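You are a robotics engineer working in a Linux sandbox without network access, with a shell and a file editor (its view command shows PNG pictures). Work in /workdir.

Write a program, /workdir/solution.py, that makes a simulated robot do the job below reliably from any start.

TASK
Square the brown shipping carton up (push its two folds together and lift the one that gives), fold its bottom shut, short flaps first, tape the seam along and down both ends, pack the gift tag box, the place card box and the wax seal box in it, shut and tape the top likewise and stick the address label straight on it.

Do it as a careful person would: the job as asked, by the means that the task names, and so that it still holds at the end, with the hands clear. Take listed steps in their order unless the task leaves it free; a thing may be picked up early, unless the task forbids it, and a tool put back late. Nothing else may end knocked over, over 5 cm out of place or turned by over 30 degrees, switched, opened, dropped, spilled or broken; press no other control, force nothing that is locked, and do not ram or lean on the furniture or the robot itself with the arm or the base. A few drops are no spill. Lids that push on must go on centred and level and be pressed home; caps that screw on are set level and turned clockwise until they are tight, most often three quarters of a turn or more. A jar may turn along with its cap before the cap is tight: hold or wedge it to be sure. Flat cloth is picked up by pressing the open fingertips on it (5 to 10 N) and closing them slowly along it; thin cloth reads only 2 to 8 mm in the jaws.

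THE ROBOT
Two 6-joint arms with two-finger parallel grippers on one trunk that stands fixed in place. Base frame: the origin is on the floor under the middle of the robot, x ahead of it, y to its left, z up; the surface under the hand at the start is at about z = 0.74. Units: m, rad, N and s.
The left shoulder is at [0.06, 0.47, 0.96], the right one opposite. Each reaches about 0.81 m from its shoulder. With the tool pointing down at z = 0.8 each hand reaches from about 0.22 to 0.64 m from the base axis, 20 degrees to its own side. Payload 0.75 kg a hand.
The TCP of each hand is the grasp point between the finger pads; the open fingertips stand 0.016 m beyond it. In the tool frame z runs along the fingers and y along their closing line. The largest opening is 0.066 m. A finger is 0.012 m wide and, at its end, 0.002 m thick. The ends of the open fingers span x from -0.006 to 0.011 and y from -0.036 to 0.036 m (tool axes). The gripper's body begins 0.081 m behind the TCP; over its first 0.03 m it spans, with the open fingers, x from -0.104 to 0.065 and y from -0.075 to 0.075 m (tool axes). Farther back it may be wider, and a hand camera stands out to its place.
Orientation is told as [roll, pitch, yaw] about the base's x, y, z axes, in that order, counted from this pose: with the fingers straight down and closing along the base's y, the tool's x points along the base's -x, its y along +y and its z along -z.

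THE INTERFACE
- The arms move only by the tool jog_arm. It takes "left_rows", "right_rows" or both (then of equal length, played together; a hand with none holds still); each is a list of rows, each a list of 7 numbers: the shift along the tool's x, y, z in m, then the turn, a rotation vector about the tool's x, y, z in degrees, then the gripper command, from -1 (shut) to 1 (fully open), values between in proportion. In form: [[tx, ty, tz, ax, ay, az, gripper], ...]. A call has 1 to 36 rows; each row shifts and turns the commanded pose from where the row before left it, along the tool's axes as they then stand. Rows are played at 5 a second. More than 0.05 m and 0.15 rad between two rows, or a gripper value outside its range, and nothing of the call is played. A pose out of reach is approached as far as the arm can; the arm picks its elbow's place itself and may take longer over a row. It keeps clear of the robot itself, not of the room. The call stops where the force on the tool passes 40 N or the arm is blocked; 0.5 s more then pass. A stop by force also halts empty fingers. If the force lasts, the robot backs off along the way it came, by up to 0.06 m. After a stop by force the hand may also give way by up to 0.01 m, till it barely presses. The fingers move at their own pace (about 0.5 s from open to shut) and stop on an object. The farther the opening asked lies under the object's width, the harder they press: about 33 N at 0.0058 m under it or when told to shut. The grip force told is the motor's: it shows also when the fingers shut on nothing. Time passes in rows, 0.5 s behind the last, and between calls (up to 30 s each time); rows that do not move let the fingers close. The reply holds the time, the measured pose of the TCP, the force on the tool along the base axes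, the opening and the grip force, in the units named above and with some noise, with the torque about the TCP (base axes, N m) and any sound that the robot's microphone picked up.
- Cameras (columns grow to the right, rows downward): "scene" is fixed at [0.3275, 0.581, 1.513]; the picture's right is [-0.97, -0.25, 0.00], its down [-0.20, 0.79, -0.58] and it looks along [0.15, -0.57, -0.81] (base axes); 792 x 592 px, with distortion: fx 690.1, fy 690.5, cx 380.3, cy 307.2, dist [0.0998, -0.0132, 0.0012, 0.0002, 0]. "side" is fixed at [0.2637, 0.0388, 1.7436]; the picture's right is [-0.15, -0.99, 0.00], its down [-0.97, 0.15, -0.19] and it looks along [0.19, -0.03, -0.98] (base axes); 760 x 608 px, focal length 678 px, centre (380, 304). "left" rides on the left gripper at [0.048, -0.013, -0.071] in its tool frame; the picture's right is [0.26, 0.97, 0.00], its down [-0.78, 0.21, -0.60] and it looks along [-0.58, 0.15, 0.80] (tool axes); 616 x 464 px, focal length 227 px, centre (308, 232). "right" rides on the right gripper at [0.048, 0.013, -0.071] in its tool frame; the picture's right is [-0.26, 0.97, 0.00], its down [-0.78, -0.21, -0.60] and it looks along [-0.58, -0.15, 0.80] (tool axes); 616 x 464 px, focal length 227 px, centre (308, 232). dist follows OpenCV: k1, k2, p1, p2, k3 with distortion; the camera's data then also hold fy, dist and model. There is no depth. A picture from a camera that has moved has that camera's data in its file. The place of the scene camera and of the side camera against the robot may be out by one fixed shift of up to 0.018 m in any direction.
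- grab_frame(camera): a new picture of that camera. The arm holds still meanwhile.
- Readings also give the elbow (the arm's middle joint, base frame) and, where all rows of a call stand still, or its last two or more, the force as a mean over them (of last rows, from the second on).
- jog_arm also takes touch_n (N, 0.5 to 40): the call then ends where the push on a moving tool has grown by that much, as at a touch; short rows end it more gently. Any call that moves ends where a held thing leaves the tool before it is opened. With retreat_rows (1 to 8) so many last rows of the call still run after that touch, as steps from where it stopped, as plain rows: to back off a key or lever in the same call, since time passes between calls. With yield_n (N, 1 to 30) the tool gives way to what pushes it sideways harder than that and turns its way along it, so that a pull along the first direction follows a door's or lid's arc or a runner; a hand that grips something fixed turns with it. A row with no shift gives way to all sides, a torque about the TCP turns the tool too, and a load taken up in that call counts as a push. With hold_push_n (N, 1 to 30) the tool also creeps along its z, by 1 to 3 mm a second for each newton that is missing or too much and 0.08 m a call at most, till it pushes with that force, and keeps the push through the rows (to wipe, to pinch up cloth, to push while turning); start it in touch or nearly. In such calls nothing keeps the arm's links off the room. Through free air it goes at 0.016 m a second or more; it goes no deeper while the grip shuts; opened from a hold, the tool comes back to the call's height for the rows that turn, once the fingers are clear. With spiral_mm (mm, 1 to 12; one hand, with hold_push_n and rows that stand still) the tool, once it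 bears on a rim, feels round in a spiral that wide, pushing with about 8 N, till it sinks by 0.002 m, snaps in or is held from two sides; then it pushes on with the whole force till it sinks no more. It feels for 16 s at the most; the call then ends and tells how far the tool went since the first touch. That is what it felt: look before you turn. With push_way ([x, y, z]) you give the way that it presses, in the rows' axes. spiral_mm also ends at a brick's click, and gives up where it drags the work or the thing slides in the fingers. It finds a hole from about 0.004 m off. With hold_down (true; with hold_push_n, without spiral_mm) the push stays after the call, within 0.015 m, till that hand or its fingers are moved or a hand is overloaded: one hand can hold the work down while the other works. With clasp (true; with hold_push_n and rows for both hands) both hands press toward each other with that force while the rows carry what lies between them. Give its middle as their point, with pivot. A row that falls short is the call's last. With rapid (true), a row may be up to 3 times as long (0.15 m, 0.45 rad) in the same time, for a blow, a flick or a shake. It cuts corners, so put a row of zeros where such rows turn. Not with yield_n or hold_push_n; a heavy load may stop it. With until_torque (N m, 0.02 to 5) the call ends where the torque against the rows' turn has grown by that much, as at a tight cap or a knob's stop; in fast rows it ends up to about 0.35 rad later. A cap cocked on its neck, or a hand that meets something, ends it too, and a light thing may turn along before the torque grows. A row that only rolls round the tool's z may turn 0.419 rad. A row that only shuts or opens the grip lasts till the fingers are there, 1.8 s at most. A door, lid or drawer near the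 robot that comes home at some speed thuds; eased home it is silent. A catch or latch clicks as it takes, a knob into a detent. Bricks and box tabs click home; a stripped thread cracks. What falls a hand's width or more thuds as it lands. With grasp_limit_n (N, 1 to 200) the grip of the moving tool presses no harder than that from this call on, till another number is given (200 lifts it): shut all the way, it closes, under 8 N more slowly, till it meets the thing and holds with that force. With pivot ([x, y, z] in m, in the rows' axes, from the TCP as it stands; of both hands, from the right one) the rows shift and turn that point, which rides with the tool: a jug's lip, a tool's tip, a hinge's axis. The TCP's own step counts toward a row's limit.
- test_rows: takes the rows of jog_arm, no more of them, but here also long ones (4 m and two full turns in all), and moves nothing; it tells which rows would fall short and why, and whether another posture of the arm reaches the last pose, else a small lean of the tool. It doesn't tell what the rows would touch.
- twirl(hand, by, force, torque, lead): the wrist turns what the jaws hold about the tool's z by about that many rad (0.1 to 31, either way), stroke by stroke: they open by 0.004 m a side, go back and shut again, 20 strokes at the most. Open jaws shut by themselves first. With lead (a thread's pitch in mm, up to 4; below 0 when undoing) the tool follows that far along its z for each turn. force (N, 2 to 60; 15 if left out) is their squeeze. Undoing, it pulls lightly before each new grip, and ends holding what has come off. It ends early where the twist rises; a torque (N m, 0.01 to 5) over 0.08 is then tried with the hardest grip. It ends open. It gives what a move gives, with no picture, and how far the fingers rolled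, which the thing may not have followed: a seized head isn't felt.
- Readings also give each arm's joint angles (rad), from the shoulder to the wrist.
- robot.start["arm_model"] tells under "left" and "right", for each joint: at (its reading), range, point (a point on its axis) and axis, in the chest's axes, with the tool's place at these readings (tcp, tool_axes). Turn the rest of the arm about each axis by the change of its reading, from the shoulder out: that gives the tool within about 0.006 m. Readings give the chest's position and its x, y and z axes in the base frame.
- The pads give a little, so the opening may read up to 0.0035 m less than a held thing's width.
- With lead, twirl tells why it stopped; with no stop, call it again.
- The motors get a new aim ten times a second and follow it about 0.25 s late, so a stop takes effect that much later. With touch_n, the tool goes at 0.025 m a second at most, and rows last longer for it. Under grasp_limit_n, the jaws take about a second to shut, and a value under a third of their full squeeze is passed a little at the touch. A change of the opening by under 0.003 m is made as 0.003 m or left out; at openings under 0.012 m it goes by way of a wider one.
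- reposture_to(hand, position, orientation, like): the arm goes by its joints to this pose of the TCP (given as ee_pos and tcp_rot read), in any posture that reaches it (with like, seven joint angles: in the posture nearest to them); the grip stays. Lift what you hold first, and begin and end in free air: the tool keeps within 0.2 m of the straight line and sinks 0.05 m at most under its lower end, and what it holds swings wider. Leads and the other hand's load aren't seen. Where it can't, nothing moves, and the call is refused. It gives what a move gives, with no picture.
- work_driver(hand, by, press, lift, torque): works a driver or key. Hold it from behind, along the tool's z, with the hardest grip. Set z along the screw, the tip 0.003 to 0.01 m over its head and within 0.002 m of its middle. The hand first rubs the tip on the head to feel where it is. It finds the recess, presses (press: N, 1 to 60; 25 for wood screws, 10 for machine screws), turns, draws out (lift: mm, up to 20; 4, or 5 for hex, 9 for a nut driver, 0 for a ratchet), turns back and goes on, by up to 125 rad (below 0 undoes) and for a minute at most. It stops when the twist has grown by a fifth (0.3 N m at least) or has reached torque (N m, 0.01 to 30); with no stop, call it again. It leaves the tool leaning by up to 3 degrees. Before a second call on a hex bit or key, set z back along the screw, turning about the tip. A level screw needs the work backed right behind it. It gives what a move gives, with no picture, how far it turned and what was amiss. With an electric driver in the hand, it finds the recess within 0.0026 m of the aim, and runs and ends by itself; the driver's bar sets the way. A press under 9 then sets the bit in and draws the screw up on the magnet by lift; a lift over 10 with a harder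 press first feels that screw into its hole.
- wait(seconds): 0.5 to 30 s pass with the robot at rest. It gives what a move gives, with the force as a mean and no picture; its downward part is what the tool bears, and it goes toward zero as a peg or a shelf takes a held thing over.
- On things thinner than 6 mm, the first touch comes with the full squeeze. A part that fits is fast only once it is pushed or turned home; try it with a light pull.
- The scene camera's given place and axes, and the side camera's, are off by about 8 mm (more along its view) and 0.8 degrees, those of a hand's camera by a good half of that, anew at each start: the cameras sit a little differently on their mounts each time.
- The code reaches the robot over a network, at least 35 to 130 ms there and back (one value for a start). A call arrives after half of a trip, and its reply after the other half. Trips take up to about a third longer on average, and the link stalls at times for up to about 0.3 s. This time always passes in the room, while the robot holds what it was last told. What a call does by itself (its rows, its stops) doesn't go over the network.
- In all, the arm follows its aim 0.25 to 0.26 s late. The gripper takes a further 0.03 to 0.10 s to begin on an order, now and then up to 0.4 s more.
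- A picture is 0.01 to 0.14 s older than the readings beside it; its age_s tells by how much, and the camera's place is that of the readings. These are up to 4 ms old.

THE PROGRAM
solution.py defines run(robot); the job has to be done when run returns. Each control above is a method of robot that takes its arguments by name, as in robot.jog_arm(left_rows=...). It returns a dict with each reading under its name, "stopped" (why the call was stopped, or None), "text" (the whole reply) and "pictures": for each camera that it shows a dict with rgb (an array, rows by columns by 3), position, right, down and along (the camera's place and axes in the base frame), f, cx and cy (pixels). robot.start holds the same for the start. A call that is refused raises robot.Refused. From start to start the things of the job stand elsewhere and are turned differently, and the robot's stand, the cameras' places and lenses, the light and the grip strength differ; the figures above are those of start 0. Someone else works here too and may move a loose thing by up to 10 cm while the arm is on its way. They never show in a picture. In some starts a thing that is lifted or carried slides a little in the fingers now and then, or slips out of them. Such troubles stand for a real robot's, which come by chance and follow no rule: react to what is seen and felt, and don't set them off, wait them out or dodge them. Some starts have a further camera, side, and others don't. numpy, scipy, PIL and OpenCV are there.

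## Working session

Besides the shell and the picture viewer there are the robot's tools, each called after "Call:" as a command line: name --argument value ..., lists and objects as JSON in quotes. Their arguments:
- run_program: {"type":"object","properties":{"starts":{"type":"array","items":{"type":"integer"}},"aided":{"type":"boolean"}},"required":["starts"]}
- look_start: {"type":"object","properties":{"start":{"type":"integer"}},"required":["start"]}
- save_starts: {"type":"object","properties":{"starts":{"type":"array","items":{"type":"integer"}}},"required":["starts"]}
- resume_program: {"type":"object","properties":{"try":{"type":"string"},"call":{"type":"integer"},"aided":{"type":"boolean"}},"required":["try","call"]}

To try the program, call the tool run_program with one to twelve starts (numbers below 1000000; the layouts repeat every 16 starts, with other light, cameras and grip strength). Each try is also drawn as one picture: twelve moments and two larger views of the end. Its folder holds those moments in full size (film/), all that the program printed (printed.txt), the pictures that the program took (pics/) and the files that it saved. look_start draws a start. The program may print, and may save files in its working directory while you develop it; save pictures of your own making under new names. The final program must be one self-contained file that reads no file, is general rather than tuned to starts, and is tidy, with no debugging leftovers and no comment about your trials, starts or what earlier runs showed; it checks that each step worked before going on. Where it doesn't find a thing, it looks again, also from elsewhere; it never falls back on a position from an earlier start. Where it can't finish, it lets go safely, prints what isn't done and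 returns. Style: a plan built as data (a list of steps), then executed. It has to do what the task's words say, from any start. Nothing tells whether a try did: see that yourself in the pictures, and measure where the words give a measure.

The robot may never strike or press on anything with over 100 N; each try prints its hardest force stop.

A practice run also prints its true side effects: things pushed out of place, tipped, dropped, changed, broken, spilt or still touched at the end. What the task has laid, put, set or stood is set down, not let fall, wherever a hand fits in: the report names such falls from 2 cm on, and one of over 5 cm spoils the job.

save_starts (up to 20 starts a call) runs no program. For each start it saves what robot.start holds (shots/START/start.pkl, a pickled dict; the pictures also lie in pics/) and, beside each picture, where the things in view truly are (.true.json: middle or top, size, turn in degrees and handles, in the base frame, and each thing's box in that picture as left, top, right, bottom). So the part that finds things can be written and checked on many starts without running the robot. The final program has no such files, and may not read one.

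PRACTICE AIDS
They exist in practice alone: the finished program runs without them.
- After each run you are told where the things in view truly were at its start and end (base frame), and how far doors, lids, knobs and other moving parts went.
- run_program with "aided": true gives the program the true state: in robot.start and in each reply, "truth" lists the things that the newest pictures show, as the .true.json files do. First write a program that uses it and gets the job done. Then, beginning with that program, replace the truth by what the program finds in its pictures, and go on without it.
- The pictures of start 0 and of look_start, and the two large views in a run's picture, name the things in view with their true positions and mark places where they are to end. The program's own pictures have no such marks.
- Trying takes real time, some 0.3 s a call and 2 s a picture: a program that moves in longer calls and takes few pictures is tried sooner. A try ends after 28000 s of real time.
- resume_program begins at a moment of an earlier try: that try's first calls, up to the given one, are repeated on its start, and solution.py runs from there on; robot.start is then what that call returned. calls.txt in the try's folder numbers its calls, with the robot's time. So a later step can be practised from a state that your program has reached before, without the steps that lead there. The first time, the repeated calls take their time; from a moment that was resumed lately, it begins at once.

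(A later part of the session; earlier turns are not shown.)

Call:
run_program --starts '[96,97,98,99,100,101,102,103,104,106,108,109]' --aided true

```text
start 96: the program ran to its end; ended at 602 s after 355 calls; force stops 0; side effects: none; picture: runs/086_start96/film.png
truly, at the start (base frame, m): brown shipping carton middle [0.437, 0.088, 0.742], turned -69.0 degrees; gift tag box middle [0.472, -0.373, 0.764], turned 73.0 degrees; brown shipping carton inside top [0.4, 0.073, 0.818], turned -69.0 degrees; place card box middle [0.523, -0.237, 0.763], turned 73.0 degrees; wax seal box middle [0.574, -0.328, 0.766], turned 73.0 degrees; address label middle [0.373, 0.365, 0.815], turned -90.0 degrees; brown shipping carton left bottom flap middle [0.351, 0.086, 0.748], turned to 0.0 degrees (shut 90.0, open 0.0); brown shipping carton left wall middle [0.426, 0.116, 0.748], turned to 2.0 degrees (shut 90.0, open 0.0); brown shipping carton front bottom flap middle [0.358, 0.057, 0.742], turned to 0.0 degrees (shut 90.0, open 0.0); brown shipping carton back bottom flap middle [0.413, -0.083, 0.751], turned to 0.0 degrees (shut 90.0, open 0.0); brown shipping carton left top flap middle [0.5, 0.145, 0.748], turned to 0.0 degrees (shut 90.0, open 0.0); brown shipping carton front top flap middle [0.515, 0.118, 0.742], turned to 0.0 degrees (shut 90.0, open 0.0); label feeder middle [0.418, 0.366, 0.777], turned -90.0 degrees; brown shipping carton back wall middle [0.491, -0.052, 0.751], turned to 178.0 degrees (shut 90.0, open 0.0); order board middle [0.522, -0.31, 0.744], turned 73.0 degrees; brown shipping carton back top flap middle [0.569, -0.022, 0.751], turned to 0.0 degrees (shut 90.0, open 0.0)
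truly, at the end (base frame, m): brown shipping carton middle [0.291, 0.053, 0.861], turned -74.0 degrees; gift tag box middle [0.472, -0.374, 0.764], turned 74.0 degrees; brown shipping carton inside top [0.365, 0.074, 0.901], turned -74.0 degrees; place card box middle [0.523, -0.238, 0.763], turned 74.0 degrees; wax seal box middle [0.574, -0.328, 0.766], turned 74.0 degrees; address label middle [0.373, 0.365, 0.815], turned -90.0 degrees; brown shipping carton left wall middle [0.335, 0.18, 0.861], turned to 92.4 degrees (shut 90.0, open 0.0); brown shipping carton left bottom flap middle [0.347, 0.144, 0.903], turned to 89.7 degrees (shut 90.0, open 0.0); brown shipping carton right wall middle [0.393, -0.025, 0.861], turned to 92.4 degrees (shut 90.0, open 0.0); brown shipping carton right bottom flap middle [0.381, 0.011, 0.903], turned to 89.7 degrees (shut 90.0, open 0.0); brown shipping carton back bottom flap middle [0.4, 0.091, 0.907], turned to 90.0 degrees (shut 90.0, open 0.0); brown shipping carton front bottom flap middle [0.327, 0.064, 0.907], turned to 90.0 degrees (shut 90.0, open 0.0); brown shipping carton left top flap middle [0.335, 0.18, 0.782], turned to 0.0 degrees (shut 90.0, open 0.0); brown shipping carton right top flap middle [0.393, -0.025, 0.782], turned to 0.0 degrees (shut 90.0, open 0.0); label feeder middle [0.418, 0.366, 0.777], turned -90.0 degrees; brown shipping carton back wall middle [0.437, 0.101, 0.861], turned to 87.6 degrees (shut 90.0, open 0.0)
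truly, parts that move: brown shipping carton left bottom flap turns from 90 (shut) to 0 (open) degrees: 0 at the start, 0 to 101.8 on the way, 89.7 at the end; brown shipping carton left wall turns from 90 (shut) to 0 (open) degrees: 2 at the start, 2 to 134.9 on the way, 92.4 at the end; brown shipping carton front bottom flap turns from 90 (shut) to 0 (open) degrees: 0 at the start, -1 to 90 on the way, 90 at the end; brown shipping carton back bottom flap turns from 90 (shut) to 0 (open) degrees: 0 at the start, 0 to 90.3 on the way, 90 at the end; brown shipping carton left top flap turns from 90 (shut) to 0 (open) degrees: 0 at the start, 0 to 0 on the way, 0 at the end; brown shipping carton front top flap turns from 90 (shut) to 0 (open) degrees: 0 at the start, -2.2 to 3 on the way, 0.6 at the end; brown shipping carton back wall turns from 90 (shut) to 0 (open) degrees: 178 at the start, 45.1 to 178 on the way, 87.6 at the end; brown shipping carton back top flap turns from 90 (shut) to 0 (open) degrees: 0 at the start, -1 to 4.2 on the way, 1.3 at the end

start 97: the program ran to its end; ended at 872 s after 516 calls; force stops 0; side effects: none; picture: runs/086_start97/film.png
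truly, at the start (base frame, m): brown shipping carton middle [0.543, 0.19, 0.742], turned -104.0 degrees; gift tag box middle [0.638, -0.346, 0.764], turned 154.0 degrees; brown shipping carton inside top [0.504, 0.2, 0.818], turned -104.0 degrees; place card box middle [0.513, -0.273, 0.763], turned 154.0 degrees; wax seal box middle [0.61, -0.237, 0.766], turned 154.0 degrees; address label middle [0.449, 0.466, 0.815], turned -76.0 degrees; brown shipping carton right bottom flap middle [0.421, 0.035, 0.744], turned to -0.0 degrees (shut 90.0, open 0.0); brown shipping carton right wall middle [0.499, 0.015, 0.744], turned to 2.0 degrees (shut 90.0, open 0.0); brown shipping carton back bottom flap middle [0.425, 0.065, 0.751], turned to 0.0 degrees (shut 90.0, open 0.0); brown shipping carton back wall middle [0.506, 0.044, 0.751], turned to 178.0 degrees (shut 90.0, open 0.0); brown shipping carton right top flap middle [0.576, -0.004, 0.744], turned to -0.0 degrees (shut 90.0, open 0.0); brown shipping carton back top flap middle [0.588, 0.024, 0.751], turned to 0.0 degrees (shut 90.0, open 0.0); order board middle [0.584, -0.286, 0.744], turned 154.0 degrees; brown shipping carton front bottom flap middle [0.461, 0.21, 0.742], turned to 0.0 degrees (shut 90.0, open 0.0); brown shipping carton left bottom flap middle [0.472, 0.239, 0.748], turned to 0.0 degrees (shut 90.0, open 0.0); brown shipping carton left wall middle [0.55, 0.219, 0.748], turned to 2.0 degrees (shut 90.0, open 0.0)
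truly, at the end (base frame, m): brown shipping carton middle [0.544, 0.087, 0.787], turned -72.0 degrees; gift tag box middle [0.514, 0.016, 0.763], turned 110.0 degrees; brown shipping carton inside top [0.471, 0.064, 0.748], turned -72.0 degrees; place card box middle [0.466, 0.129, 0.762], turned 111.0 degrees; wax seal box middle [0.506, 0.078, 0.761], turned 107.0 degrees; address label middle [0.449, 0.466, 0.815], turned -76.0 degrees; label feeder middle [0.492, 0.478, 0.777], turned -76.0 degrees; red tape gun middle [0.671, 0.52, 0.769], turned -99.0 degrees; brown shipping carton left wall middle [0.438, 0.165, 0.787], turned to 89.9 degrees (shut 90.0, open 0.0); brown shipping carton left top flap middle [0.45, 0.129, 0.829], turned to 89.9 degrees (shut 90.0, open 0.0)
truly, parts that move: brown shipping carton right bottom flap turns from 90 (shut) to 0 (open) degrees: -0 at the start, -0 to 98.7 on the way, 89.7 at the end; brown shipping carton right wall turns from 90 (shut) to 0 (open) degrees: 2 at the start, 2 to 135 on the way, 89.9 at the end; brown shipping carton back bottom flap turns from 90 (shut) to 0 (open) degrees: 0 at the start, -0.1 to 90.3 on the way, 90 at the end; brown shipping carton back wall turns from 90 (shut) to 0 (open) degrees: 178 at the start, 45 to 178 on the way, 90.1 at the end; brown shipping carton right top flap turns from 90 (shut) to 0 (open) degrees: -0 at the start, -2.8 to 100.6 on the way, 89.9 at the end; brown shipping carton back top flap turns from 90 (shut) to 0 (open) degrees: 0 at the start, -0.2 to 90.2 on the way, 90.2 at the end; brown shipping carton front bottom flap turns from 90 (shut) to 0 (open) degrees: 0 at the start, -0.1 to 90.3 on the way, 90 at the end; brown shipping carton left bottom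 flap turns from 90 (shut) to 0 (open) degrees: 0 at the start, 0 to 101.7 on the way, 89.7 at the end

start 98: the program ran to its end; ended at 839 s after 488 calls; force stops 0; side effects: none; picture: runs/086_start98/film.png
truly, at the start (base frame, m): gift tag box middle [0.522, -0.24, 0.764], turned -111.0 degrees; brown shipping carton inside top [0.456, 0.135, 0.818], turned -82.0 degrees; place card box middle [0.461, -0.372, 0.763], turned -111.0 degrees; wax seal box middle [0.416, -0.278, 0.766], turned -111.0 degrees; address label middle [0.436, 0.332, 0.815], turned -79.0 degrees; brown shipping carton left bottom flap middle [0.411, 0.16, 0.748], turned to 0.0 degrees (shut 90.0, open 0.0); brown shipping carton front bottom flap middle [0.412, 0.129, 0.742], turned to 0.0 degrees (shut 90.0, open 0.0); brown shipping carton left wall middle [0.491, 0.171, 0.748], turned to 2.0 degrees (shut 90.0, open 0.0); label feeder middle [0.48, 0.341, 0.777], turned -79.0 degrees; brown shipping carton left top flap middle [0.57, 0.181, 0.748], turned to 0.0 degrees (shut 90.0, open 0.0); brown shipping carton back bottom flap middle [0.432, -0.019, 0.751], turned to 0.0 degrees (shut 90.0, open 0.0); brown shipping carton front top flap middle [0.578, 0.152, 0.742], turned to 0.0 degrees (shut 90.0, open 0.0); brown shipping carton back wall middle [0.515, -0.008, 0.751], turned to 178.0 degrees (shut 90.0, open 0.0); brown shipping carton right bottom flap middle [0.44, -0.049, 0.744], turned to -0.0 degrees (shut 90.0, open 0.0); brown shipping carton right wall middle [0.519, -0.038, 0.744], turned to 2.0 degrees (shut 90.0, open 0.0); brown shipping carton back top flap middle [0.598, 0.004, 0.751], turned to 0.0 degrees (shut 90.0, open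 0.0)
truly, at the end (base frame, m): brown shipping carton middle [0.491, 0.098, 0.787], turned -73.0 degrees; gift tag box middle [0.462, 0.02, 0.763], turned -74.0 degrees; brown shipping carton inside top [0.417, 0.075, 0.748], turned -73.0 degrees; place card box middle [0.416, 0.142, 0.762], turned -70.0 degrees; wax seal box middle [0.453, 0.085, 0.761], turned -73.0 degrees; address label middle [0.38, 0.058, 0.835], turned -162.0 degrees; label feeder middle [0.48, 0.341, 0.777], turned -79.0 degrees; brown shipping carton left top flap middle [0.397, 0.14, 0.829], turned to 89.9 degrees (shut 90.0, open 0.0); brown shipping carton left wall middle [0.385, 0.177, 0.787], turned to 89.9 degrees (shut 90.0, open 0.0)
truly, parts that move: brown shipping carton left bottom flap turns from 90 (shut) to 0 (open) degrees: 0 at the start, 0 to 101.8 on the way, 89.7 at the end; brown shipping carton front bottom flap turns from 90 (shut) to 0 (open) degrees: 0 at the start, -0.9 to 90.3 on the way, 90 at the end; brown shipping carton left wall turns from 90 (shut) to 0 (open) degrees: 2 at the start, 2 to 135 on the way, 89.9 at the end; brown shipping carton left top flap turns from 90 (shut) to 0 (open) degrees: 0 at the start, 0 to 96.9 on the way, 89.9 at the end; brown shipping carton back bottom flap turns from 90 (shut) to 0 (open) degrees: 0 at the start, -2.5 to 90.3 on the way, 90 at the end; brown shipping carton front top flap turns from 90 (shut) to 0 (open) degrees: 0 at the start, -1.5 to 90.3 on the way, 90.2 at the end; brown shipping carton back wall turns from 90 (shut) to 0 (open) degrees: 178 at the start, 45 to 178 on the way, 90.1 at the end; brown shipping carton right bottom flap turns from 90 (shut) to 0 (open) degrees: -0 at the start,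 -0 to 100.9 on the way, 89.9 at the end

start 99: the program ran to its end; ended at 282 s after 190 calls; force stops 0; side effects: none; picture: runs/086_start99/film.png
truly, at the start (base frame, m): brown shipping carton middle [0.442, 0.044, 0.742], turned -81.0 degrees; gift tag box middle [0.426, -0.323, 0.764], turned 15.0 degrees; brown shipping carton inside top [0.402, 0.038, 0.818], turned -81.0 degrees; place card box middle [0.569, -0.295, 0.763], turned 15.0 degrees; wax seal box middle [0.519, -0.386, 0.766], turned 15.0 degrees; address label middle [0.328, 0.32, 0.815], turned -80.0 degrees; brown shipping carton left bottom flap middle [0.358, 0.061, 0.748], turned to 0.0 degrees (shut 90.0, open 0.0); brown shipping carton front bottom flap middle [0.359, 0.03, 0.742], turned to 0.0 degrees (shut 90.0, open 0.0); brown shipping carton left wall middle [0.437, 0.074, 0.748], turned to 2.0 degrees (shut 90.0, open 0.0); label feeder middle [0.372, 0.328, 0.777], turned -80.0 degrees; brown shipping carton left top flap middle [0.516, 0.086, 0.748], turned to 0.0 degrees (shut 90.0, open 0.0); brown shipping carton front top flap middle [0.524, 0.057, 0.742], turned to 0.0 degrees (shut 90.0, open 0.0); brown shipping carton back bottom flap middle [0.383, -0.118, 0.751], turned to 0.0 degrees (shut 90.0, open 0.0); brown shipping carton back wall middle [0.465, -0.104, 0.751], turned to 178.0 degrees (shut 90.0, open 0.0); order board middle [0.507, -0.332, 0.744], turned 15.0 degrees; brown shipping carton back top flap middle [0.548, -0.091, 0.751], turned to 0.0 degrees (shut 90.0, open 0.0)
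truly, at the end (base frame, m): brown shipping carton middle [0.317, 0.045, 0.861], turned -75.0 degrees; gift tag box middle [0.426, -0.323, 0.764], turned 15.0 degrees; brown shipping carton inside top [0.391, 0.065, 0.901], turned -75.0 degrees; place card box middle [0.569, -0.295, 0.763], turned 15.0 degrees; wax seal box middle [0.519, -0.386, 0.766], turned 15.0 degrees; address label middle [0.328, 0.32, 0.815], turned -80.0 degrees; red tape gun middle [0.58, 0.43, 0.769], turned -90.0 degrees; label feeder middle [0.372, 0.328, 0.777], turned -80.0 degrees; brown shipping carton left wall middle [0.364, 0.168, 0.861], turned to 89.8 degrees (shut 90.0, open 0.0); brown shipping carton left top flap middle [0.364, 0.168, 0.782], turned to 0.0 degrees (shut 90.0, open 0.0); brown shipping carton left bottom flap middle [0.373, 0.131, 0.906], turned to 86.2 degrees (shut 90.0, open 0.0); brown shipping carton back wall middle [0.465, 0.084, 0.861], turned to 90.2 degrees (shut 90.0, open 0.0); brown shipping carton back bottom flap middle [0.44, 0.078, 0.935], turned to 43.1 degrees (shut 90.0, open 0.0); brown shipping carton back top flap middle [0.465, 0.084, 0.778], turned to 0.2 degrees (shut 90.0, open 0.0)
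truly, parts that move: brown shipping carton left bottom flap turns from 90 (shut) to 0 (open) degrees: 0 at the start, 0 to 100.5 on the way, 86.2 at the end; brown shipping carton front bottom flap turns from 90 (shut) to 0 (open) degrees: 0 at the start, -0.1 to 73.9 on the way, 41.7 at the end; brown shipping carton left wall turns from 90 (shut) to 0 (open) degrees: 2 at the start, 2 to 135 on the way, 89.8 at the end; brown shipping carton left top flap turns from 90 (shut) to 0 (open) degrees: 0 at the start, 0 to 0 on the way, 0 at the end; brown shipping carton front top flap turns from 90 (shut) to 0 (open) degrees: 0 at the start, 0 to 2 on the way, 0.6 at the end; brown shipping carton back bottom flap turns from 90 (shut) to 0 (open) degrees: 0 at the start, -1.2 to 78.1 on the way, 43.1 at the end; brown shipping carton back wall turns from 90 (shut) to 0 (open) degrees: 178 at the start, 45 to 178 on the way, 90.2 at the end; brown shipping carton back top flap turns from 90 (shut) to 0 (open) degrees: 0 at the start, 0 to 1.2 on the way, 0.2 at the end

start 100: the program ran to its end; ended at 306 s after 212 calls; force stops 0; side effects: none; picture: runs/086_start100/film.png
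truly, at the start (base frame, m): brown shipping carton middle [0.412, 0.145, 0.742], turned -94.0 degrees; gift tag box middle [0.369, -0.226, 0.764], turned -39.0 degrees; brown shipping carton inside top [0.372, 0.148, 0.818], turned -94.0 degrees; place card box middle [0.475, -0.326, 0.763], turned -39.0 degrees; wax seal box middle [0.371, -0.338, 0.766], turned -39.0 degrees; address label middle [0.302, 0.427, 0.815], turned -94.0 degrees; brown shipping carton back bottom flap middle [0.318, 0.001, 0.751], turned to 0.0 degrees (shut 90.0, open 0.0); brown shipping carton back wall middle [0.402, -0.004, 0.751], turned to 178.0 degrees (shut 90.0, open 0.0); brown shipping carton left bottom flap middle [0.334, 0.181, 0.748], turned to 0.0 degrees (shut 90.0, open 0.0); brown shipping carton front bottom flap middle [0.328, 0.151, 0.742], turned to 0.0 degrees (shut 90.0, open 0.0); order board middle [0.408, -0.297, 0.744], turned -39.0 degrees; brown shipping carton back top flap middle [0.486, -0.01, 0.751], turned to 0.0 degrees (shut 90.0, open 0.0); brown shipping carton left wall middle [0.414, 0.175, 0.748], turned to 2.0 degrees (shut 90.0, open 0.0); brown shipping carton left top flap middle [0.494, 0.17, 0.748], turned to 0.0 degrees (shut 90.0, open 0.0); brown shipping carton front top flap middle [0.496, 0.14, 0.742], turned to 0.0 degrees (shut 90.0, open 0.0); label feeder middle [0.347, 0.424, 0.777], turned -94.0 degrees
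truly, at the end (base frame, m): brown shipping carton middle [0.291, 0.069, 0.861], turned -76.0 degrees; gift tag box middle [0.369, -0.226, 0.764], turned -39.0 degrees; brown shipping carton inside top [0.365, 0.088, 0.901], turned -76.0 degrees; place card box middle [0.475, -0.326, 0.763], turned -39.0 degrees; wax seal box middle [0.371, -0.338, 0.766], turned -39.0 degrees; address label middle [0.302, 0.427, 0.815], turned -94.0 degrees; red tape gun middle [0.517, 0.451, 0.769], turned -86.0 degrees; label feeder middle [0.347, 0.424, 0.777], turned -94.0 degrees; brown shipping carton left wall middle [0.339, 0.192, 0.861], turned to 89.9 degrees (shut 90.0, open 0.0); brown shipping carton left top flap middle [0.339, 0.192, 0.782], turned to 0.0 degrees (shut 90.0, open 0.0); brown shipping carton left bottom flap middle [0.348, 0.155, 0.906], turned to 86.3 degrees (shut 90.0, open 0.0); brown shipping carton right bottom flap middle [0.382, 0.021, 0.906], turned to 86.3 degrees (shut 90.0, open 0.0); brown shipping carton right wall middle [0.392, -0.015, 0.861], turned to 89.9 degrees (shut 90.0, open 0.0); brown shipping carton front bottom flap middle [0.316, 0.076, 0.935], turned to 43.5 degrees (shut 90.0, open 0.0); brown shipping carton back wall middle [0.44, 0.107, 0.861], turned to 90.1 degrees (shut 90.0, open 0.0); order board middle [0.408, -0.297, 0.744], turned -39.0 degrees
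truly, parts that move: brown shipping carton back bottom flap turns from 90 (shut) to 0 (open) degrees: 0 at the start, -1 to 78.3 on the way, 43.5 at the end; brown shipping carton back wall turns from 90 (shut) to 0 (open) degrees: 178 at the start, 45 to 178 on the way, 90.1 at the end; brown shipping carton left bottom flap turns from 90 (shut) to 0 (open) degrees: 0 at the start, 0 to 101.9 on the way, 86.3 at the end; brown shipping carton front bottom flap turns from 90 (shut) to 0 (open) degrees: 0 at the start, 0 to 76.8 on the way, 43.5 at the end; brown shipping carton back top flap turns from 90 (shut) to 0 (open) degrees: 0 at the start, -0.2 to 1.5 on the way, 0.9 at the end; brown shipping carton left wall turns from 90 (shut) to 0 (open) degrees: 2 at the start, 2 to 135 on the way, 89.9 at the end; brown shipping carton left top flap turns from 90 (shut) to 0 (open) degrees: 0 at the start, 0 to 0 on the way, 0 at the end; brown shipping carton front top flap turns from 90 (shut) to 0 (open) degrees: 0 at the start, 0 to 1.8 on the way, 0.6 at the end

start 101: the program ran to its end; ended at 812 s after 520 calls; force stops 0; side effects: none; picture: runs/086_start101/film.png
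truly, at the start (base frame, m): gift tag box middle [0.392, -0.282, 0.764], turned -17.0 degrees; brown shipping carton inside top [0.372, 0.096, 0.818], turned -103.0 degrees; place card box middle [0.528, -0.334, 0.763], turned -17.0 degrees; wax seal box middle [0.437, -0.384, 0.766], turned -17.0 degrees; address label middle [0.297, 0.334, 0.815], turned -73.0 degrees; brown shipping carton right top flap middle [0.449, -0.106, 0.744], turned to -0.0 degrees (shut 90.0, open 0.0); order board middle [0.455, -0.332, 0.744], turned -17.0 degrees; brown shipping carton back top flap middle [0.459, -0.078, 0.751], turned to 0.0 degrees (shut 90.0, open 0.0); brown shipping carton right wall middle [0.371, -0.089, 0.744], turned to 2.0 degrees (shut 90.0, open 0.0); brown shipping carton back wall middle [0.378, -0.059, 0.751], turned to 178.0 degrees (shut 90.0, open 0.0); brown shipping carton left bottom flap middle [0.34, 0.134, 0.748], turned to 0.0 degrees (shut 90.0, open 0.0); brown shipping carton front bottom flap middle [0.329, 0.106, 0.742], turned to 0.0 degrees (shut 90.0, open 0.0); brown shipping carton left wall middle [0.418, 0.116, 0.748], turned to 2.0 degrees (shut 90.0, open 0.0); brown shipping carton back bottom flap middle [0.296, -0.04, 0.751], turned to 0.0 degrees (shut 90.0, open 0.0); label feeder middle [0.34, 0.347, 0.777], turned -73.0 degrees; brown shipping carton left top flap middle [0.496, 0.099, 0.748], turned to 0.0 degrees (shut 90.0, open 0.0)
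truly, at the end (base frame, m): gift tag box middle [0.512, 0.036, 0.763], turned -75.0 degrees; brown shipping carton inside top [0.472, 0.087, 0.748], turned -76.0 degrees; place card box middle [0.475, 0.154, 0.762], turned -73.0 degrees; wax seal box middle [0.505, 0.097, 0.761], turned -75.0 degrees; address label middle [0.297, 0.334, 0.815], turned -73.0 degrees; red tape gun middle [0.549, 0.436, 0.769], turned -73.0 degrees; label feeder middle [0.34, 0.347, 0.777], turned -73.0 degrees; brown shipping carton left wall middle [0.446, 0.19, 0.787], turned to 89.9 degrees (shut 90.0, open 0.0); brown shipping carton left top flap middle [0.455, 0.153, 0.832], turned to 86.1 degrees (shut 90.0, open 0.0); brown shipping carton back top flap middle [0.423, 0.074, 0.861], turned to 42.3 degrees (shut 90.0, open 0.0); brown shipping carton left bottom flap middle [0.455, 0.153, 0.745], turned to 89.7 degrees (shut 90.0, open 0.0); brown shipping carton right top flap middle [0.489, 0.02, 0.832], turned to 86.2 degrees (shut 90.0, open 0.0); brown shipping carton front top flap middle [0.522, 0.1, 0.862], turned to 41.3 degrees (shut 90.0, open 0.0); brown shipping carton right wall middle [0.499, -0.017, 0.787], turned to 89.9 degrees (shut 90.0, open 0.0); brown shipping carton back wall middle [0.398, 0.068, 0.787], turned to 90.1 degrees (shut 90.0, open 0.0); brown shipping carton front bottom flap middle [0.51, 0.096, 0.742], turned to 90.0 degrees (shut 90.0, open 0.0)
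truly, parts that move: brown shipping carton right top flap turns from 90 (shut) to 0 (open) degrees: -0 at the start, -0 to 99.8 on the way, 86.2 at the end; brown shipping carton back top flap turns from 90 (shut) to 0 (open) degrees: 0 at the start, -0.3 to 76.9 on the way, 42.3 at the end; brown shipping carton right wall turns from 90 (shut) to 0 (open) degrees: 2 at the start, 2 to 135 on the way, 89.9 at the end; brown shipping carton back wall turns from 90 (shut) to 0 (open) degrees: 178 at the start, 45 to 178 on the way, 90.1 at the end; brown shipping carton left bottom flap turns from 90 (shut) to 0 (open) degrees: 0 at the start, 0 to 101.9 on the way, 89.7 at the end; brown shipping carton front bottom flap turns from 90 (shut) to 0 (open) degrees: 0 at the start, -0.2 to 90.3 on the way, 90 at the end; brown shipping carton left wall turns from 90 (shut) to 0 (open) degrees: 2 at the start, 2 to 135 on the way, 89.9 at the end; brown shipping carton back bottom flap turns from 90 (shut) to 0 (open) degrees: 0 at the start, -4.9 to 90.3 on the way, 90 at the end

start 102: the program ran to its end; ended at 596 s after 357 calls; force stops 0; side effects: none; picture: runs/086_start102/film.png
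truly, at the start (base frame, m): gift tag box middle [0.516, -0.454, 0.764], turned -141.0 degrees; brown shipping carton inside top [0.398, 0.014, 0.818], turned -95.0 degrees; place card box middle [0.397, -0.537, 0.763], turned -141.0 degrees; wax seal box middle [0.406, -0.433, 0.766], turned -141.0 degrees; address label middle [0.307, 0.278, 0.815], turned -118.0 degrees; brown shipping carton left bottom flap middle [0.36, 0.047, 0.748], turned to 0.0 degrees (shut 90.0, open 0.0); brown shipping carton front bottom flap middle [0.354, 0.017, 0.742], turned to 0.0 degrees (shut 90.0, open 0.0); brown shipping carton left wall middle [0.44, 0.04, 0.748], turned to 2.0 degrees (shut 90.0, open 0.0); brown shipping carton back bottom flap middle [0.341, -0.132, 0.751], turned to 0.0 degrees (shut 90.0, open 0.0); brown shipping carton back wall middle [0.425, -0.139, 0.751], turned to 178.0 degrees (shut 90.0, open 0.0); brown shipping carton left top flap middle [0.52, 0.033, 0.748], turned to 0.0 degrees (shut 90.0, open 0.0); brown shipping carton front top flap middle [0.521, 0.003, 0.742], turned to 0.0 degrees (shut 90.0, open 0.0); brown shipping carton back top flap middle [0.508, -0.146, 0.751], turned to 0.0 degrees (shut 90.0, open 0.0); label feeder middle [0.347, 0.257, 0.777], turned -118.0 degrees; order board middle [0.439, -0.477, 0.744], turned -141.0 degrees; red tape gun middle [0.519, 0.294, 0.769], turned -88.0 degrees
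truly, at the end (base frame, m): brown shipping carton middle [0.307, 0.057, 0.861], turned -87.0 degrees; gift tag box middle [0.516, -0.454, 0.764], turned -141.0 degrees; brown shipping carton inside top [0.383, 0.062, 0.901], turned -87.0 degrees; place card box middle [0.397, -0.537, 0.763], turned -141.0 degrees; wax seal box middle [0.406, -0.433, 0.766], turned -141.0 degrees; address label middle [0.307, 0.278, 0.815], turned -118.0 degrees; brown shipping carton left wall middle [0.377, 0.172, 0.861], turned to 92.3 degrees (shut 90.0, open 0.0); brown shipping carton left bottom flap middle [0.381, 0.134, 0.903], turned to 89.9 degrees (shut 90.0, open 0.0); brown shipping carton right wall middle [0.39, -0.042, 0.861], turned to 92.3 degrees (shut 90.0, open 0.0); brown shipping carton right bottom flap middle [0.386, -0.004, 0.903], turned to 89.9 degrees (shut 90.0, open 0.0); label feeder middle [0.347, 0.257, 0.777], turned -118.0 degrees; brown shipping carton back bottom flap middle [0.422, 0.07, 0.907], turned to 90.2 degrees (shut 90.0, open 0.0); brown shipping carton front bottom flap middle [0.345, 0.06, 0.907], turned to 90.2 degrees (shut 90.0, open 0.0); brown shipping carton left top flap middle [0.377, 0.172, 0.782], turned to -0.0 degrees (shut 90.0, open 0.0); brown shipping carton right top flap middle [0.39, -0.042, 0.782], turned to 0.0 degrees (shut 90.0, open 0.0); brown shipping carton back wall middle [0.46, 0.073, 0.861], turned to 87.7 degrees (shut 90.0, open 0.0)
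truly, parts that move: brown shipping carton left bottom flap turns from 90 (shut) to 0 (open) degrees: 0 at the start, 0 to 101.1 on the way, 89.9 at the end; brown shipping carton front bottom flap turns from 90 (shut) to 0 (open) degrees: 0 at the start, -0.7 to 90.3 on the way, 90.2 at the end; brown shipping carton left wall turns from 90 (shut) to 0 (open) degrees: 2 at the start, 2 to 135 on the way, 92.3 at the end; brown shipping carton back bottom flap turns from 90 (shut) to 0 (open) degrees: 0 at the start, -0.8 to 90.3 on the way, 90.2 at the end; brown shipping carton back wall turns from 90 (shut) to 0 (open) degrees: 178 at the start, 45 to 178 on the way, 87.7 at the end; brown shipping carton left top flap turns from 90 (shut) to 0 (open) degrees: 0 at the start, 0 to 0 on the way, -0 at the end; brown shipping carton front top flap turns from 90 (shut) to 0 (open) degrees: 0 at the start, -5.5 to 3.7 on the way, 0.8 at the end; brown shipping carton back top flap turns from 90 (shut) to 0 (open) degrees: 0 at the start, -1.9 to 10.8 on the way, 1 at the end

start 103: the program ran to its end; ended at 610 s after 355 calls; force stops 0; side effects: none; picture: runs/086_start103/film.png
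truly, at the start (base frame, m): brown shipping carton middle [0.458, 0.085, 0.742], turned -97.0 degrees; gift tag box middle [0.436, -0.429, 0.764], turned 69.0 degrees; brown shipping carton inside top [0.418, 0.089, 0.818], turned -97.0 degrees; place card box middle [0.498, -0.298, 0.763], turned 69.0 degrees; wax seal box middle [0.541, -0.392, 0.766], turned 69.0 degrees; address label middle [0.325, 0.343, 0.815], turned -81.0 degrees; brown shipping carton left bottom flap middle [0.382, 0.124, 0.748], turned to 0.0 degrees (shut 90.0, open 0.0); brown shipping carton front bottom flap middle [0.375, 0.095, 0.742], turned to 0.0 degrees (shut 90.0, open 0.0); brown shipping carton left wall middle [0.461, 0.114, 0.748], turned to 2.0 degrees (shut 90.0, open 0.0); brown shipping carton back bottom flap middle [0.357, -0.054, 0.751], turned to 0.0 degrees (shut 90.0, open 0.0); label feeder middle [0.369, 0.35, 0.777], turned -81.0 degrees; brown shipping carton back wall middle [0.44, -0.064, 0.751], turned to 178.0 degrees (shut 90.0, open 0.0); brown shipping carton left top flap middle [0.541, 0.105, 0.748], turned to 0.0 degrees (shut 90.0, open 0.0); brown shipping carton front top flap middle [0.541, 0.075, 0.742], turned to 0.0 degrees (shut 90.0, open 0.0); brown shipping carton back top flap middle [0.523, -0.074, 0.751], turned to 0.0 degrees (shut 90.0, open 0.0); red tape gun middle [0.573, 0.384, 0.769], turned -91.0 degrees
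truly, at the end (base frame, m): brown shipping carton middle [0.342, 0.061, 0.861], turned -65.0 degrees; gift tag box middle [0.436, -0.429, 0.764], turned 69.0 degrees; brown shipping carton inside top [0.412, 0.093, 0.901], turned -65.0 degrees; place card box middle [0.498, -0.298, 0.763], turned 69.0 degrees; wax seal box middle [0.541, -0.392, 0.766], turned 69.0 degrees; address label middle [0.325, 0.343, 0.815], turned -81.0 degrees; brown shipping carton left bottom flap middle [0.383, 0.153, 0.903], turned to 89.9 degrees (shut 90.0, open 0.0); brown shipping carton left wall middle [0.368, 0.188, 0.861], turned to 88.0 degrees (shut 90.0, open 0.0); brown shipping carton right wall middle [0.458, -0.006, 0.861], turned to 88.0 degrees (shut 90.0, open 0.0); brown shipping carton right bottom flap middle [0.443, 0.029, 0.903], turned to 89.9 degrees (shut 90.0, open 0.0); brown shipping carton front bottom flap middle [0.377, 0.077, 0.907], turned to 90.2 degrees (shut 90.0, open 0.0); brown shipping carton back bottom flap middle [0.449, 0.105, 0.907], turned to 90.2 degrees (shut 90.0, open 0.0); label feeder middle [0.369, 0.35, 0.777], turned -81.0 degrees; brown shipping carton left top flap middle [0.368, 0.188, 0.782], turned to -0.0 degrees (shut 90.0, open 0.0); brown shipping carton right top flap middle [0.458, -0.006, 0.782], turned to 0.0 degrees (shut 90.0, open 0.0); brown shipping carton back wall middle [0.484, 0.121, 0.861], turned to 92.0 degrees (shut 90.0, open 0.0)
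truly, parts that move: brown shipping carton left bottom flap turns from 90 (shut) to 0 (open) degrees: 0 at the start, 0 to 102.9 on the way, 89.9 at the end; brown shipping carton front bottom flap turns from 90 (shut) to 0 (open) degrees: 0 at the start, -0.7 to 90.3 on the way, 90.2 at the end; brown shipping carton left wall turns from 90 (shut) to 0 (open) degrees: 2 at the start, 2 to 135 on the way, 88 at the end; brown shipping carton back bottom flap turns from 90 (shut) to 0 (open) degrees: 0 at the start, -1.5 to 90.3 on the way, 90.2 at the end; brown shipping carton back wall turns from 90 (shut) to 0 (open) degrees: 178 at the start, 45 to 178 on the way, 92 at the end; brown shipping carton left top flap turns from 90 (shut) to 0 (open) degrees: 0 at the start, 0 to 0 on the way, -0 at the end; brown shipping carton front top flap turns from 90 (shut) to 0 (open) degrees: 0 at the start, -0.2 to 2.8 on the way, 0.9 at the end; brown shipping carton back top flap turns from 90 (shut) to 0 (open) degrees: 0 at the start, -0.6 to 1.8 on the way, -0.1 at the end

start 104: the program ran to its end; ended at 526 s after 323 calls; force stops 0; side effects: none; picture: runs/086_start104/film.png
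truly, at the start (base frame, m): gift tag box middle [0.448, -0.432, 0.764], turned -111.0 degrees; brown shipping carton inside top [0.383, -0.049, 0.818], turned -82.0 degrees; place card box middle [0.387, -0.563, 0.763], turned -111.0 degrees; wax seal box middle [0.343, -0.469, 0.766], turned -111.0 degrees; address label middle [0.301, 0.236, 0.815], turned -111.0 degrees; brown shipping carton left bottom flap middle [0.339, -0.024, 0.748], turned to 0.0 degrees (shut 90.0, open 0.0); brown shipping carton front bottom flap middle [0.339, -0.055, 0.742], turned to 0.0 degrees (shut 90.0, open 0.0); brown shipping carton left wall middle [0.418, -0.013, 0.748], turned to 2.0 degrees (shut 90.0, open 0.0); order board middle [0.393, -0.491, 0.744], turned -111.0 degrees; label feeder middle [0.343, 0.22, 0.777], turned -111.0 degrees; brown shipping carton left top flap middle [0.497, -0.002, 0.748], turned to 0.0 degrees (shut 90.0, open 0.0); brown shipping carton back bottom flap middle [0.36, -0.203, 0.751], turned to 0.0 degrees (shut 90.0, open 0.0); brown shipping carton right bottom flap middle [0.368, -0.232, 0.744], turned to -0.0 degrees (shut 90.0, open 0.0); brown shipping carton right wall middle [0.447, -0.222, 0.744], turned to 2.0 degrees (shut 90.0, open 0.0); brown shipping carton front top flap middle [0.505, -0.032, 0.742], turned to 0.0 degrees (shut 90.0, open 0.0); brown shipping carton back wall middle [0.443, -0.192, 0.751], turned to 178.0 degrees (shut 90.0, open 0.0)
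truly, at the end (base frame, m): brown shipping carton middle [0.299, 0.024, 0.861], turned -85.0 degrees; gift tag box middle [0.448, -0.432, 0.764], turned -111.0 degrees; brown shipping carton inside top [0.376, 0.03, 0.901], turned -85.0 degrees; place card box middle [0.387, -0.563, 0.763], turned -111.0 degrees; wax seal box middle [0.343, -0.469, 0.766], turned -111.0 degrees; address label middle [0.301, 0.236, 0.815], turned -111.0 degrees; brown shipping carton left wall middle [0.367, 0.14, 0.861], turned to 92.4 degrees (shut 90.0, open 0.0); brown shipping carton left bottom flap middle [0.372, 0.102, 0.903], turned to 89.7 degrees (shut 90.0, open 0.0); brown shipping carton right wall middle [0.385, -0.073, 0.861], turned to 92.4 degrees (shut 90.0, open 0.0); brown shipping carton right bottom flap middle [0.38, -0.035, 0.903], turned to 89.7 degrees (shut 90.0, open 0.0); label feeder middle [0.343, 0.22, 0.777], turned -111.0 degrees; brown shipping carton back bottom flap middle [0.414, 0.039, 0.907], turned to 90.0 degrees (shut 90.0, open 0.0); brown shipping carton left top flap middle [0.367, 0.139, 0.782], turned to 0.4 degrees (shut 90.0, open 0.0); brown shipping carton front bottom flap middle [0.338, 0.027, 0.907], turned to 90.0 degrees (shut 90.0, open 0.0); brown shipping carton right top flap middle [0.384, -0.073, 0.782], turned to -0.0 degrees (shut 90.0, open 0.0); brown shipping carton back wall middle [0.452, 0.043, 0.861], turned to 87.6 degrees (shut 90.0, open 0.0)
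truly, parts that move: brown shipping carton left bottom flap turns from 90 (shut) to 0 (open) degrees: 0 at the start, 0 to 100.5 on the way, 89.7 at the end; brown shipping carton front bottom flap turns from 90 (shut) to 0 (open) degrees: 0 at the start, -0.7 to 90 on the way, 90 at the end; brown shipping carton left wall turns from 90 (shut) to 0 (open) degrees: 2 at the start, 2 to 135 on the way, 92.4 at the end; brown shipping carton left top flap turns from 90 (shut) to 0 (open) degrees: 0 at the start, 0 to 0.4 on the way, 0.4 at the end; brown shipping carton back bottom flap turns from 90 (shut) to 0 (open) degrees: 0 at the start, -3.6 to 90 on the way, 90 at the end; brown shipping carton right bottom flap turns from 90 (shut) to 0 (open) degrees: -0 at the start, -0 to 95.5 on the way, 89.7 at the end; brown shipping carton right wall turns from 90 (shut) to 0 (open) degrees: 2 at the start, 2 to 135 on the way, 92.4 at the end; brown shipping carton front top flap turns from 90 (shut) to 0 (open) degrees: 0 at the start, -1 to 3.6 on the way, -0.4 at the end

start 106: the program ran to its end; ended at 1053 s after 647 calls; force stops 0; side effects: none; picture: runs/086_start106/film.png
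truly, at the start (base frame, m): gift tag box middle [0.386, -0.402, 0.764], turned 53.0 degrees; brown shipping carton inside top [0.42, 0.084, 0.818], turned -95.0 degrees; place card box middle [0.481, -0.292, 0.763], turned 53.0 degrees; wax seal box middle [0.497, -0.395, 0.766], turned 53.0 degrees; address label middle [0.323, 0.289, 0.815], turned -94.0 degrees; brown shipping carton left bottom flap middle [0.382, 0.117, 0.748], turned to 0.0 degrees (shut 90.0, open 0.0); label feeder middle [0.368, 0.286, 0.777], turned -94.0 degrees; brown shipping carton left wall middle [0.462, 0.11, 0.748], turned to 2.0 degrees (shut 90.0, open 0.0); brown shipping carton front bottom flap middle [0.376, 0.087, 0.742], turned to 0.0 degrees (shut 90.0, open 0.0); brown shipping carton left top flap middle [0.542, 0.104, 0.748], turned to 0.0 degrees (shut 90.0, open 0.0); brown shipping carton front top flap middle [0.543, 0.073, 0.742], turned to 0.0 degrees (shut 90.0, open 0.0); brown shipping carton back bottom flap middle [0.363, -0.062, 0.751], turned to 0.0 degrees (shut 90.0, open 0.0); brown shipping carton back wall middle [0.447, -0.069, 0.751], turned to 178.0 degrees (shut 90.0, open 0.0); order board middle [0.455, -0.36, 0.744], turned 53.0 degrees; brown shipping carton right bottom flap middle [0.365, -0.092, 0.744], turned to -0.0 degrees (shut 90.0, open 0.0); red tape gun middle [0.569, 0.37, 0.769], turned -86.0 degrees
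truly, at the end (base frame, m): gift tag box middle [0.478, -0.02, 0.763], turned -74.0 degrees; brown shipping carton inside top [0.431, 0.032, 0.748], turned -73.0 degrees; place card box middle [0.434, 0.094, 0.762], turned -71.0 degrees; wax seal box middle [0.47, 0.042, 0.761], turned -74.0 degrees; address label middle [0.398, 0.017, 0.835], turned -162.0 degrees; brown shipping carton left top flap middle [0.411, 0.098, 0.829], turned to 89.9 degrees (shut 90.0, open 0.0); brown shipping carton right top flap middle [0.451, -0.033, 0.829], turned to 89.9 degrees (shut 90.0, open 0.0); label feeder middle [0.368, 0.286, 0.777], turned -94.0 degrees; brown shipping carton back top flap middle [0.394, 0.021, 0.833], turned to 90.2 degrees (shut 90.0, open 0.0); brown shipping carton left wall middle [0.4, 0.134, 0.787], turned to 89.8 degrees (shut 90.0, open 0.0); brown shipping carton back wall middle [0.358, 0.01, 0.787], turned to 90.2 degrees (shut 90.0, open 0.0); brown shipping carton right wall middle [0.462, -0.07, 0.787], turned to 89.8 degrees (shut 90.0, open 0.0); brown shipping carton front top flap middle [0.468, 0.044, 0.833], turned to 90.2 degrees (shut 90.0, open 0.0); brown shipping carton left bottom flap middle [0.411, 0.098, 0.745], turned to 89.7 degrees (shut 90.0, open 0.0); brown shipping carton back bottom flap middle [0.394, 0.021, 0.742], turned to 90.0 degrees (shut 90.0, open 0.0); order board middle [0.455, -0.36, 0.744], turned 53.0 degrees
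truly, parts that move: brown shipping carton left bottom flap turns from 90 (shut) to 0 (open) degrees: 0 at the start, 0 to 100.1 on the way, 89.7 at the end; brown shipping carton left wall turns from 90 (shut) to 0 (open) degrees: 2 at the start, 2 to 135 on the way, 89.8 at the end; brown shipping carton front bottom flap turns from 90 (shut) to 0 (open) degrees: 0 at the start, -1 to 90.3 on the way, 90 at the end; brown shipping carton left top flap turns from 90 (shut) to 0 (open) degrees: 0 at the start, 0 to 101 on the way, 89.9 at the end; brown shipping carton front top flap turns from 90 (shut) to 0 (open) degrees: 0 at the start, -1.4 to 90.3 on the way, 90.2 at the end; brown shipping carton back bottom flap turns from 90 (shut) to 0 (open) degrees: 0 at the start, -3 to 90.3 on the way, 90 at the end; brown shipping carton back wall turns from 90 (shut) to 0 (open) degrees: 178 at the start, 45 to 178 on the way, 90.2 at the end; brown shipping carton right bottom flap turns from 90 (shut) to 0 (open) degrees: -0 at the start, -0 to 100.8 on the way, 89.7 at the end

start 108: the program ran to its end; ended at 614 s after 353 calls; force stops 0; side effects: none; picture: runs/086_start108/film.png
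truly, at the start (base frame, m): gift tag box middle [0.469, -0.354, 0.764], turned -155.0 degrees; brown shipping carton inside top [0.384, 0.118, 0.818], turned -83.0 degrees; place card box middle [0.333, -0.407, 0.763], turned -155.0 degrees; wax seal box middle [0.367, -0.308, 0.766], turned -155.0 degrees; address label middle [0.3, 0.39, 0.815], turned -108.0 degrees; brown shipping carton left bottom flap middle [0.34, 0.144, 0.748], turned to 0.0 degrees (shut 90.0, open 0.0); brown shipping carton front bottom flap middle [0.34, 0.113, 0.742], turned to 0.0 degrees (shut 90.0, open 0.0); brown shipping carton left wall middle [0.419, 0.153, 0.748], turned to 2.0 degrees (shut 90.0, open 0.0); brown shipping carton back bottom flap middle [0.357, -0.036, 0.751], turned to 0.0 degrees (shut 90.0, open 0.0); brown shipping carton left top flap middle [0.499, 0.163, 0.748], turned to 0.0 degrees (shut 90.0, open 0.0); brown shipping carton back wall middle [0.441, -0.026, 0.751], turned to 178.0 degrees (shut 90.0, open 0.0); brown shipping carton front top flap middle [0.506, 0.133, 0.742], turned to 0.0 degrees (shut 90.0, open 0.0); brown shipping carton right bottom flap middle [0.365, -0.065, 0.744], turned to -0.0 degrees (shut 90.0, open 0.0); label feeder middle [0.343, 0.376, 0.777], turned -108.0 degrees; brown shipping carton right wall middle [0.444, -0.056, 0.744], turned to 2.0 degrees (shut 90.0, open 0.0); brown shipping carton back top flap middle [0.524, -0.016, 0.751], turned to 0.0 degrees (shut 90.0, open 0.0)
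truly, at the end (base frame, m): brown shipping carton middle [0.316, 0.06, 0.861], turned -75.0 degrees; gift tag box middle [0.469, -0.354, 0.764], turned -155.0 degrees; brown shipping carton inside top [0.39, 0.079, 0.901], turned -75.0 degrees; place card box middle [0.333, -0.407, 0.763], turned -155.0 degrees; wax seal box middle [0.367, -0.308, 0.766], turned -155.0 degrees; address label middle [0.3, 0.39, 0.815], turned -108.0 degrees; brown shipping carton left wall middle [0.363, 0.184, 0.861], turned to 90.9 degrees (shut 90.0, open 0.0); brown shipping carton left bottom flap middle [0.373, 0.147, 0.903], turned to 89.9 degrees (shut 90.0, open 0.0); brown shipping carton right wall middle [0.417, -0.023, 0.861], turned to 90.9 degrees (shut 90.0, open 0.0); brown shipping carton right bottom flap middle [0.407, 0.014, 0.903], turned to 89.9 degrees (shut 90.0, open 0.0); label feeder middle [0.343, 0.376, 0.777], turned -108.0 degrees; brown shipping carton back bottom flap middle [0.427, 0.092, 0.907], turned to 90.2 degrees (shut 90.0, open 0.0); brown shipping carton front bottom flap middle [0.353, 0.069, 0.907], turned to 90.2 degrees (shut 90.0, open 0.0); brown shipping carton left top flap middle [0.363, 0.184, 0.782], turned to -0.0 degrees (shut 90.0, open 0.0); brown shipping carton right top flap middle [0.417, -0.023, 0.782], turned to -0.0 degrees (shut 90.0, open 0.0); brown shipping carton back wall middle [0.464, 0.101, 0.861], turned to 89.1 degrees (shut 90.0, open 0.0)
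truly, parts that move: brown shipping carton left bottom flap turns from 90 (shut) to 0 (open) degrees: 0 at the start, 0 to 102.5 on the way, 89.9 at the end; brown shipping carton front bottom flap turns from 90 (shut) to 0 (open) degrees: 0 at the start, -0.9 to 90.3 on the way, 90.2 at the end; brown shipping carton left wall turns from 90 (shut) to 0 (open) degrees: 2 at the start, 2 to 135 on the way, 90.9 at the end; brown shipping carton back bottom flap turns from 90 (shut) to 0 (open) degrees: 0 at the start, -0.6 to 90.3 on the way, 90.2 at the end; brown shipping carton left top flap turns from 90 (shut) to 0 (open) degrees: 0 at the start, 0 to 0 on the way, -0 at the end; brown shipping carton back wall turns from 90 (shut) to 0 (open) degrees: 178 at the start, 45 to 178 on the way, 89.1 at the end; brown shipping carton front top flap turns from 90 (shut) to 0 (open) degrees: 0 at the start, -0.1 to 2.3 on the way, 1.2 at the end; brown shipping carton right bottom flap turns from 90 (shut) to 0 (open) degrees: -0 at the start, -0 to 101.5 on the way, 89.9 at the end

start 109: the program ran to its end; ended at 438 s after 295 calls; force stops 0; side effects: none; picture: runs/086_start109/film.png
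truly, at the start (base frame, m): brown shipping carton middle [0.466, 0.014, 0.742], turned -88.0 degrees; gift tag box middle [0.39, -0.457, 0.764], turned 62.0 degrees; brown shipping carton inside top [0.426, 0.012, 0.818], turned -88.0 degrees; place card box middle [0.468, -0.335, 0.763], turned 62.0 degrees; wax seal box middle [0.5, -0.434, 0.766], turned 62.0 degrees; address label middle [0.372, 0.28, 0.815], turned -67.0 degrees; brown shipping carton left bottom flap middle [0.385, 0.041, 0.748], turned to 0.0 degrees (shut 90.0, open 0.0); brown shipping carton front bottom flap middle [0.382, 0.011, 0.742], turned to 0.0 degrees (shut 90.0, open 0.0); brown shipping carton left wall middle [0.465, 0.044, 0.748], turned to 2.0 degrees (shut 90.0, open 0.0); brown shipping carton back bottom flap middle [0.387, -0.139, 0.751], turned to 0.0 degrees (shut 90.0, open 0.0); brown shipping carton back wall middle [0.471, -0.136, 0.751], turned to 178.0 degrees (shut 90.0, open 0.0); brown shipping carton left top flap middle [0.545, 0.046, 0.748], turned to 0.0 degrees (shut 90.0, open 0.0); label feeder middle [0.413, 0.298, 0.777], turned -67.0 degrees; brown shipping carton front top flap middle [0.55, 0.016, 0.742], turned to 0.0 degrees (shut 90.0, open 0.0); order board middle [0.452, -0.406, 0.744], turned 62.0 degrees; brown shipping carton back top flap middle [0.554, -0.134, 0.751], turned to 0.0 degrees (shut 90.0, open 0.0)
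truly, at the end (base frame, m): brown shipping carton middle [0.301, 0.037, 0.861], turned -71.0 degrees; gift tag box middle [0.39, -0.457, 0.764], turned 62.0 degrees; brown shipping carton inside top [0.374, 0.062, 0.901], turned -71.0 degrees; place card box middle [0.468, -0.335, 0.763], turned 62.0 degrees; wax seal box middle [0.5, -0.434, 0.766], turned 62.0 degrees; address label middle [0.372, 0.28, 0.815], turned -67.0 degrees; red tape gun middle [0.579, 0.342, 0.769], turned -85.0 degrees; label feeder middle [0.413, 0.298, 0.777], turned -67.0 degrees; brown shipping carton left wall middle [0.339, 0.166, 0.861], turned to 92.4 degrees (shut 90.0, open 0.0); brown shipping carton back wall middle [0.445, 0.092, 0.861], turned to 87.6 degrees (shut 90.0, open 0.0); brown shipping carton left top flap middle [0.339, 0.166, 0.782], turned to 0.0 degrees (shut 90.0, open 0.0); brown shipping carton left bottom flap middle [0.353, 0.13, 0.903], turned to 90.0 degrees (shut 90.0, open 0.0); brown shipping carton back top flap middle [0.444, 0.092, 0.778], turned to 0.8 degrees (shut 90.0, open 0.0); brown shipping carton back bottom flap middle [0.409, 0.08, 0.907], turned to 90.3 degrees (shut 90.0, open 0.0); brown shipping carton front bottom flap middle [0.337, 0.049, 0.907], turned to 90.1 degrees (shut 90.0, open 0.0); brown shipping carton right bottom flap middle [0.394, -0.001, 0.903], turned to 90.0 degrees (shut 90.0, open 0.0)
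truly, parts that move: brown shipping carton left bottom flap turns from 90 (shut) to 0 (open) degrees: 0 at the start, 0 to 99.9 on the way, 90 at the end; brown shipping carton front bottom flap turns from 90 (shut) to 0 (open) degrees: 0 at the start, -0.6 to 90.1 on the way, 90.1 at the end; brown shipping carton left wall turns from 90 (shut) to 0 (open) degrees: 2 at the start, 2 to 135 on the way, 92.4 at the end; brown shipping carton back bottom flap turns from 90 (shut) to 0 (open) degrees: 0 at the start, -5 to 90.3 on the way, 90.3 at the end; brown shipping carton back wall turns from 90 (shut) to 0 (open) degrees: 178 at the start, 45 to 178 on the way, 87.6 at the end; brown shipping carton left top flap turns from 90 (shut) to 0 (open) degrees: 0 at the start, 0 to 0 on the way, 0 at the end; brown shipping carton front top flap turns from 90 (shut) to 0 (open) degrees: 0 at the start, 0 to 2.6 on the way, 1.2 at the end; brown shipping carton back top flap turns from 90 (shut) to 0 (open) degrees: 0 at the start, 0 to 1.2 on the way, 0.8 at the end
```

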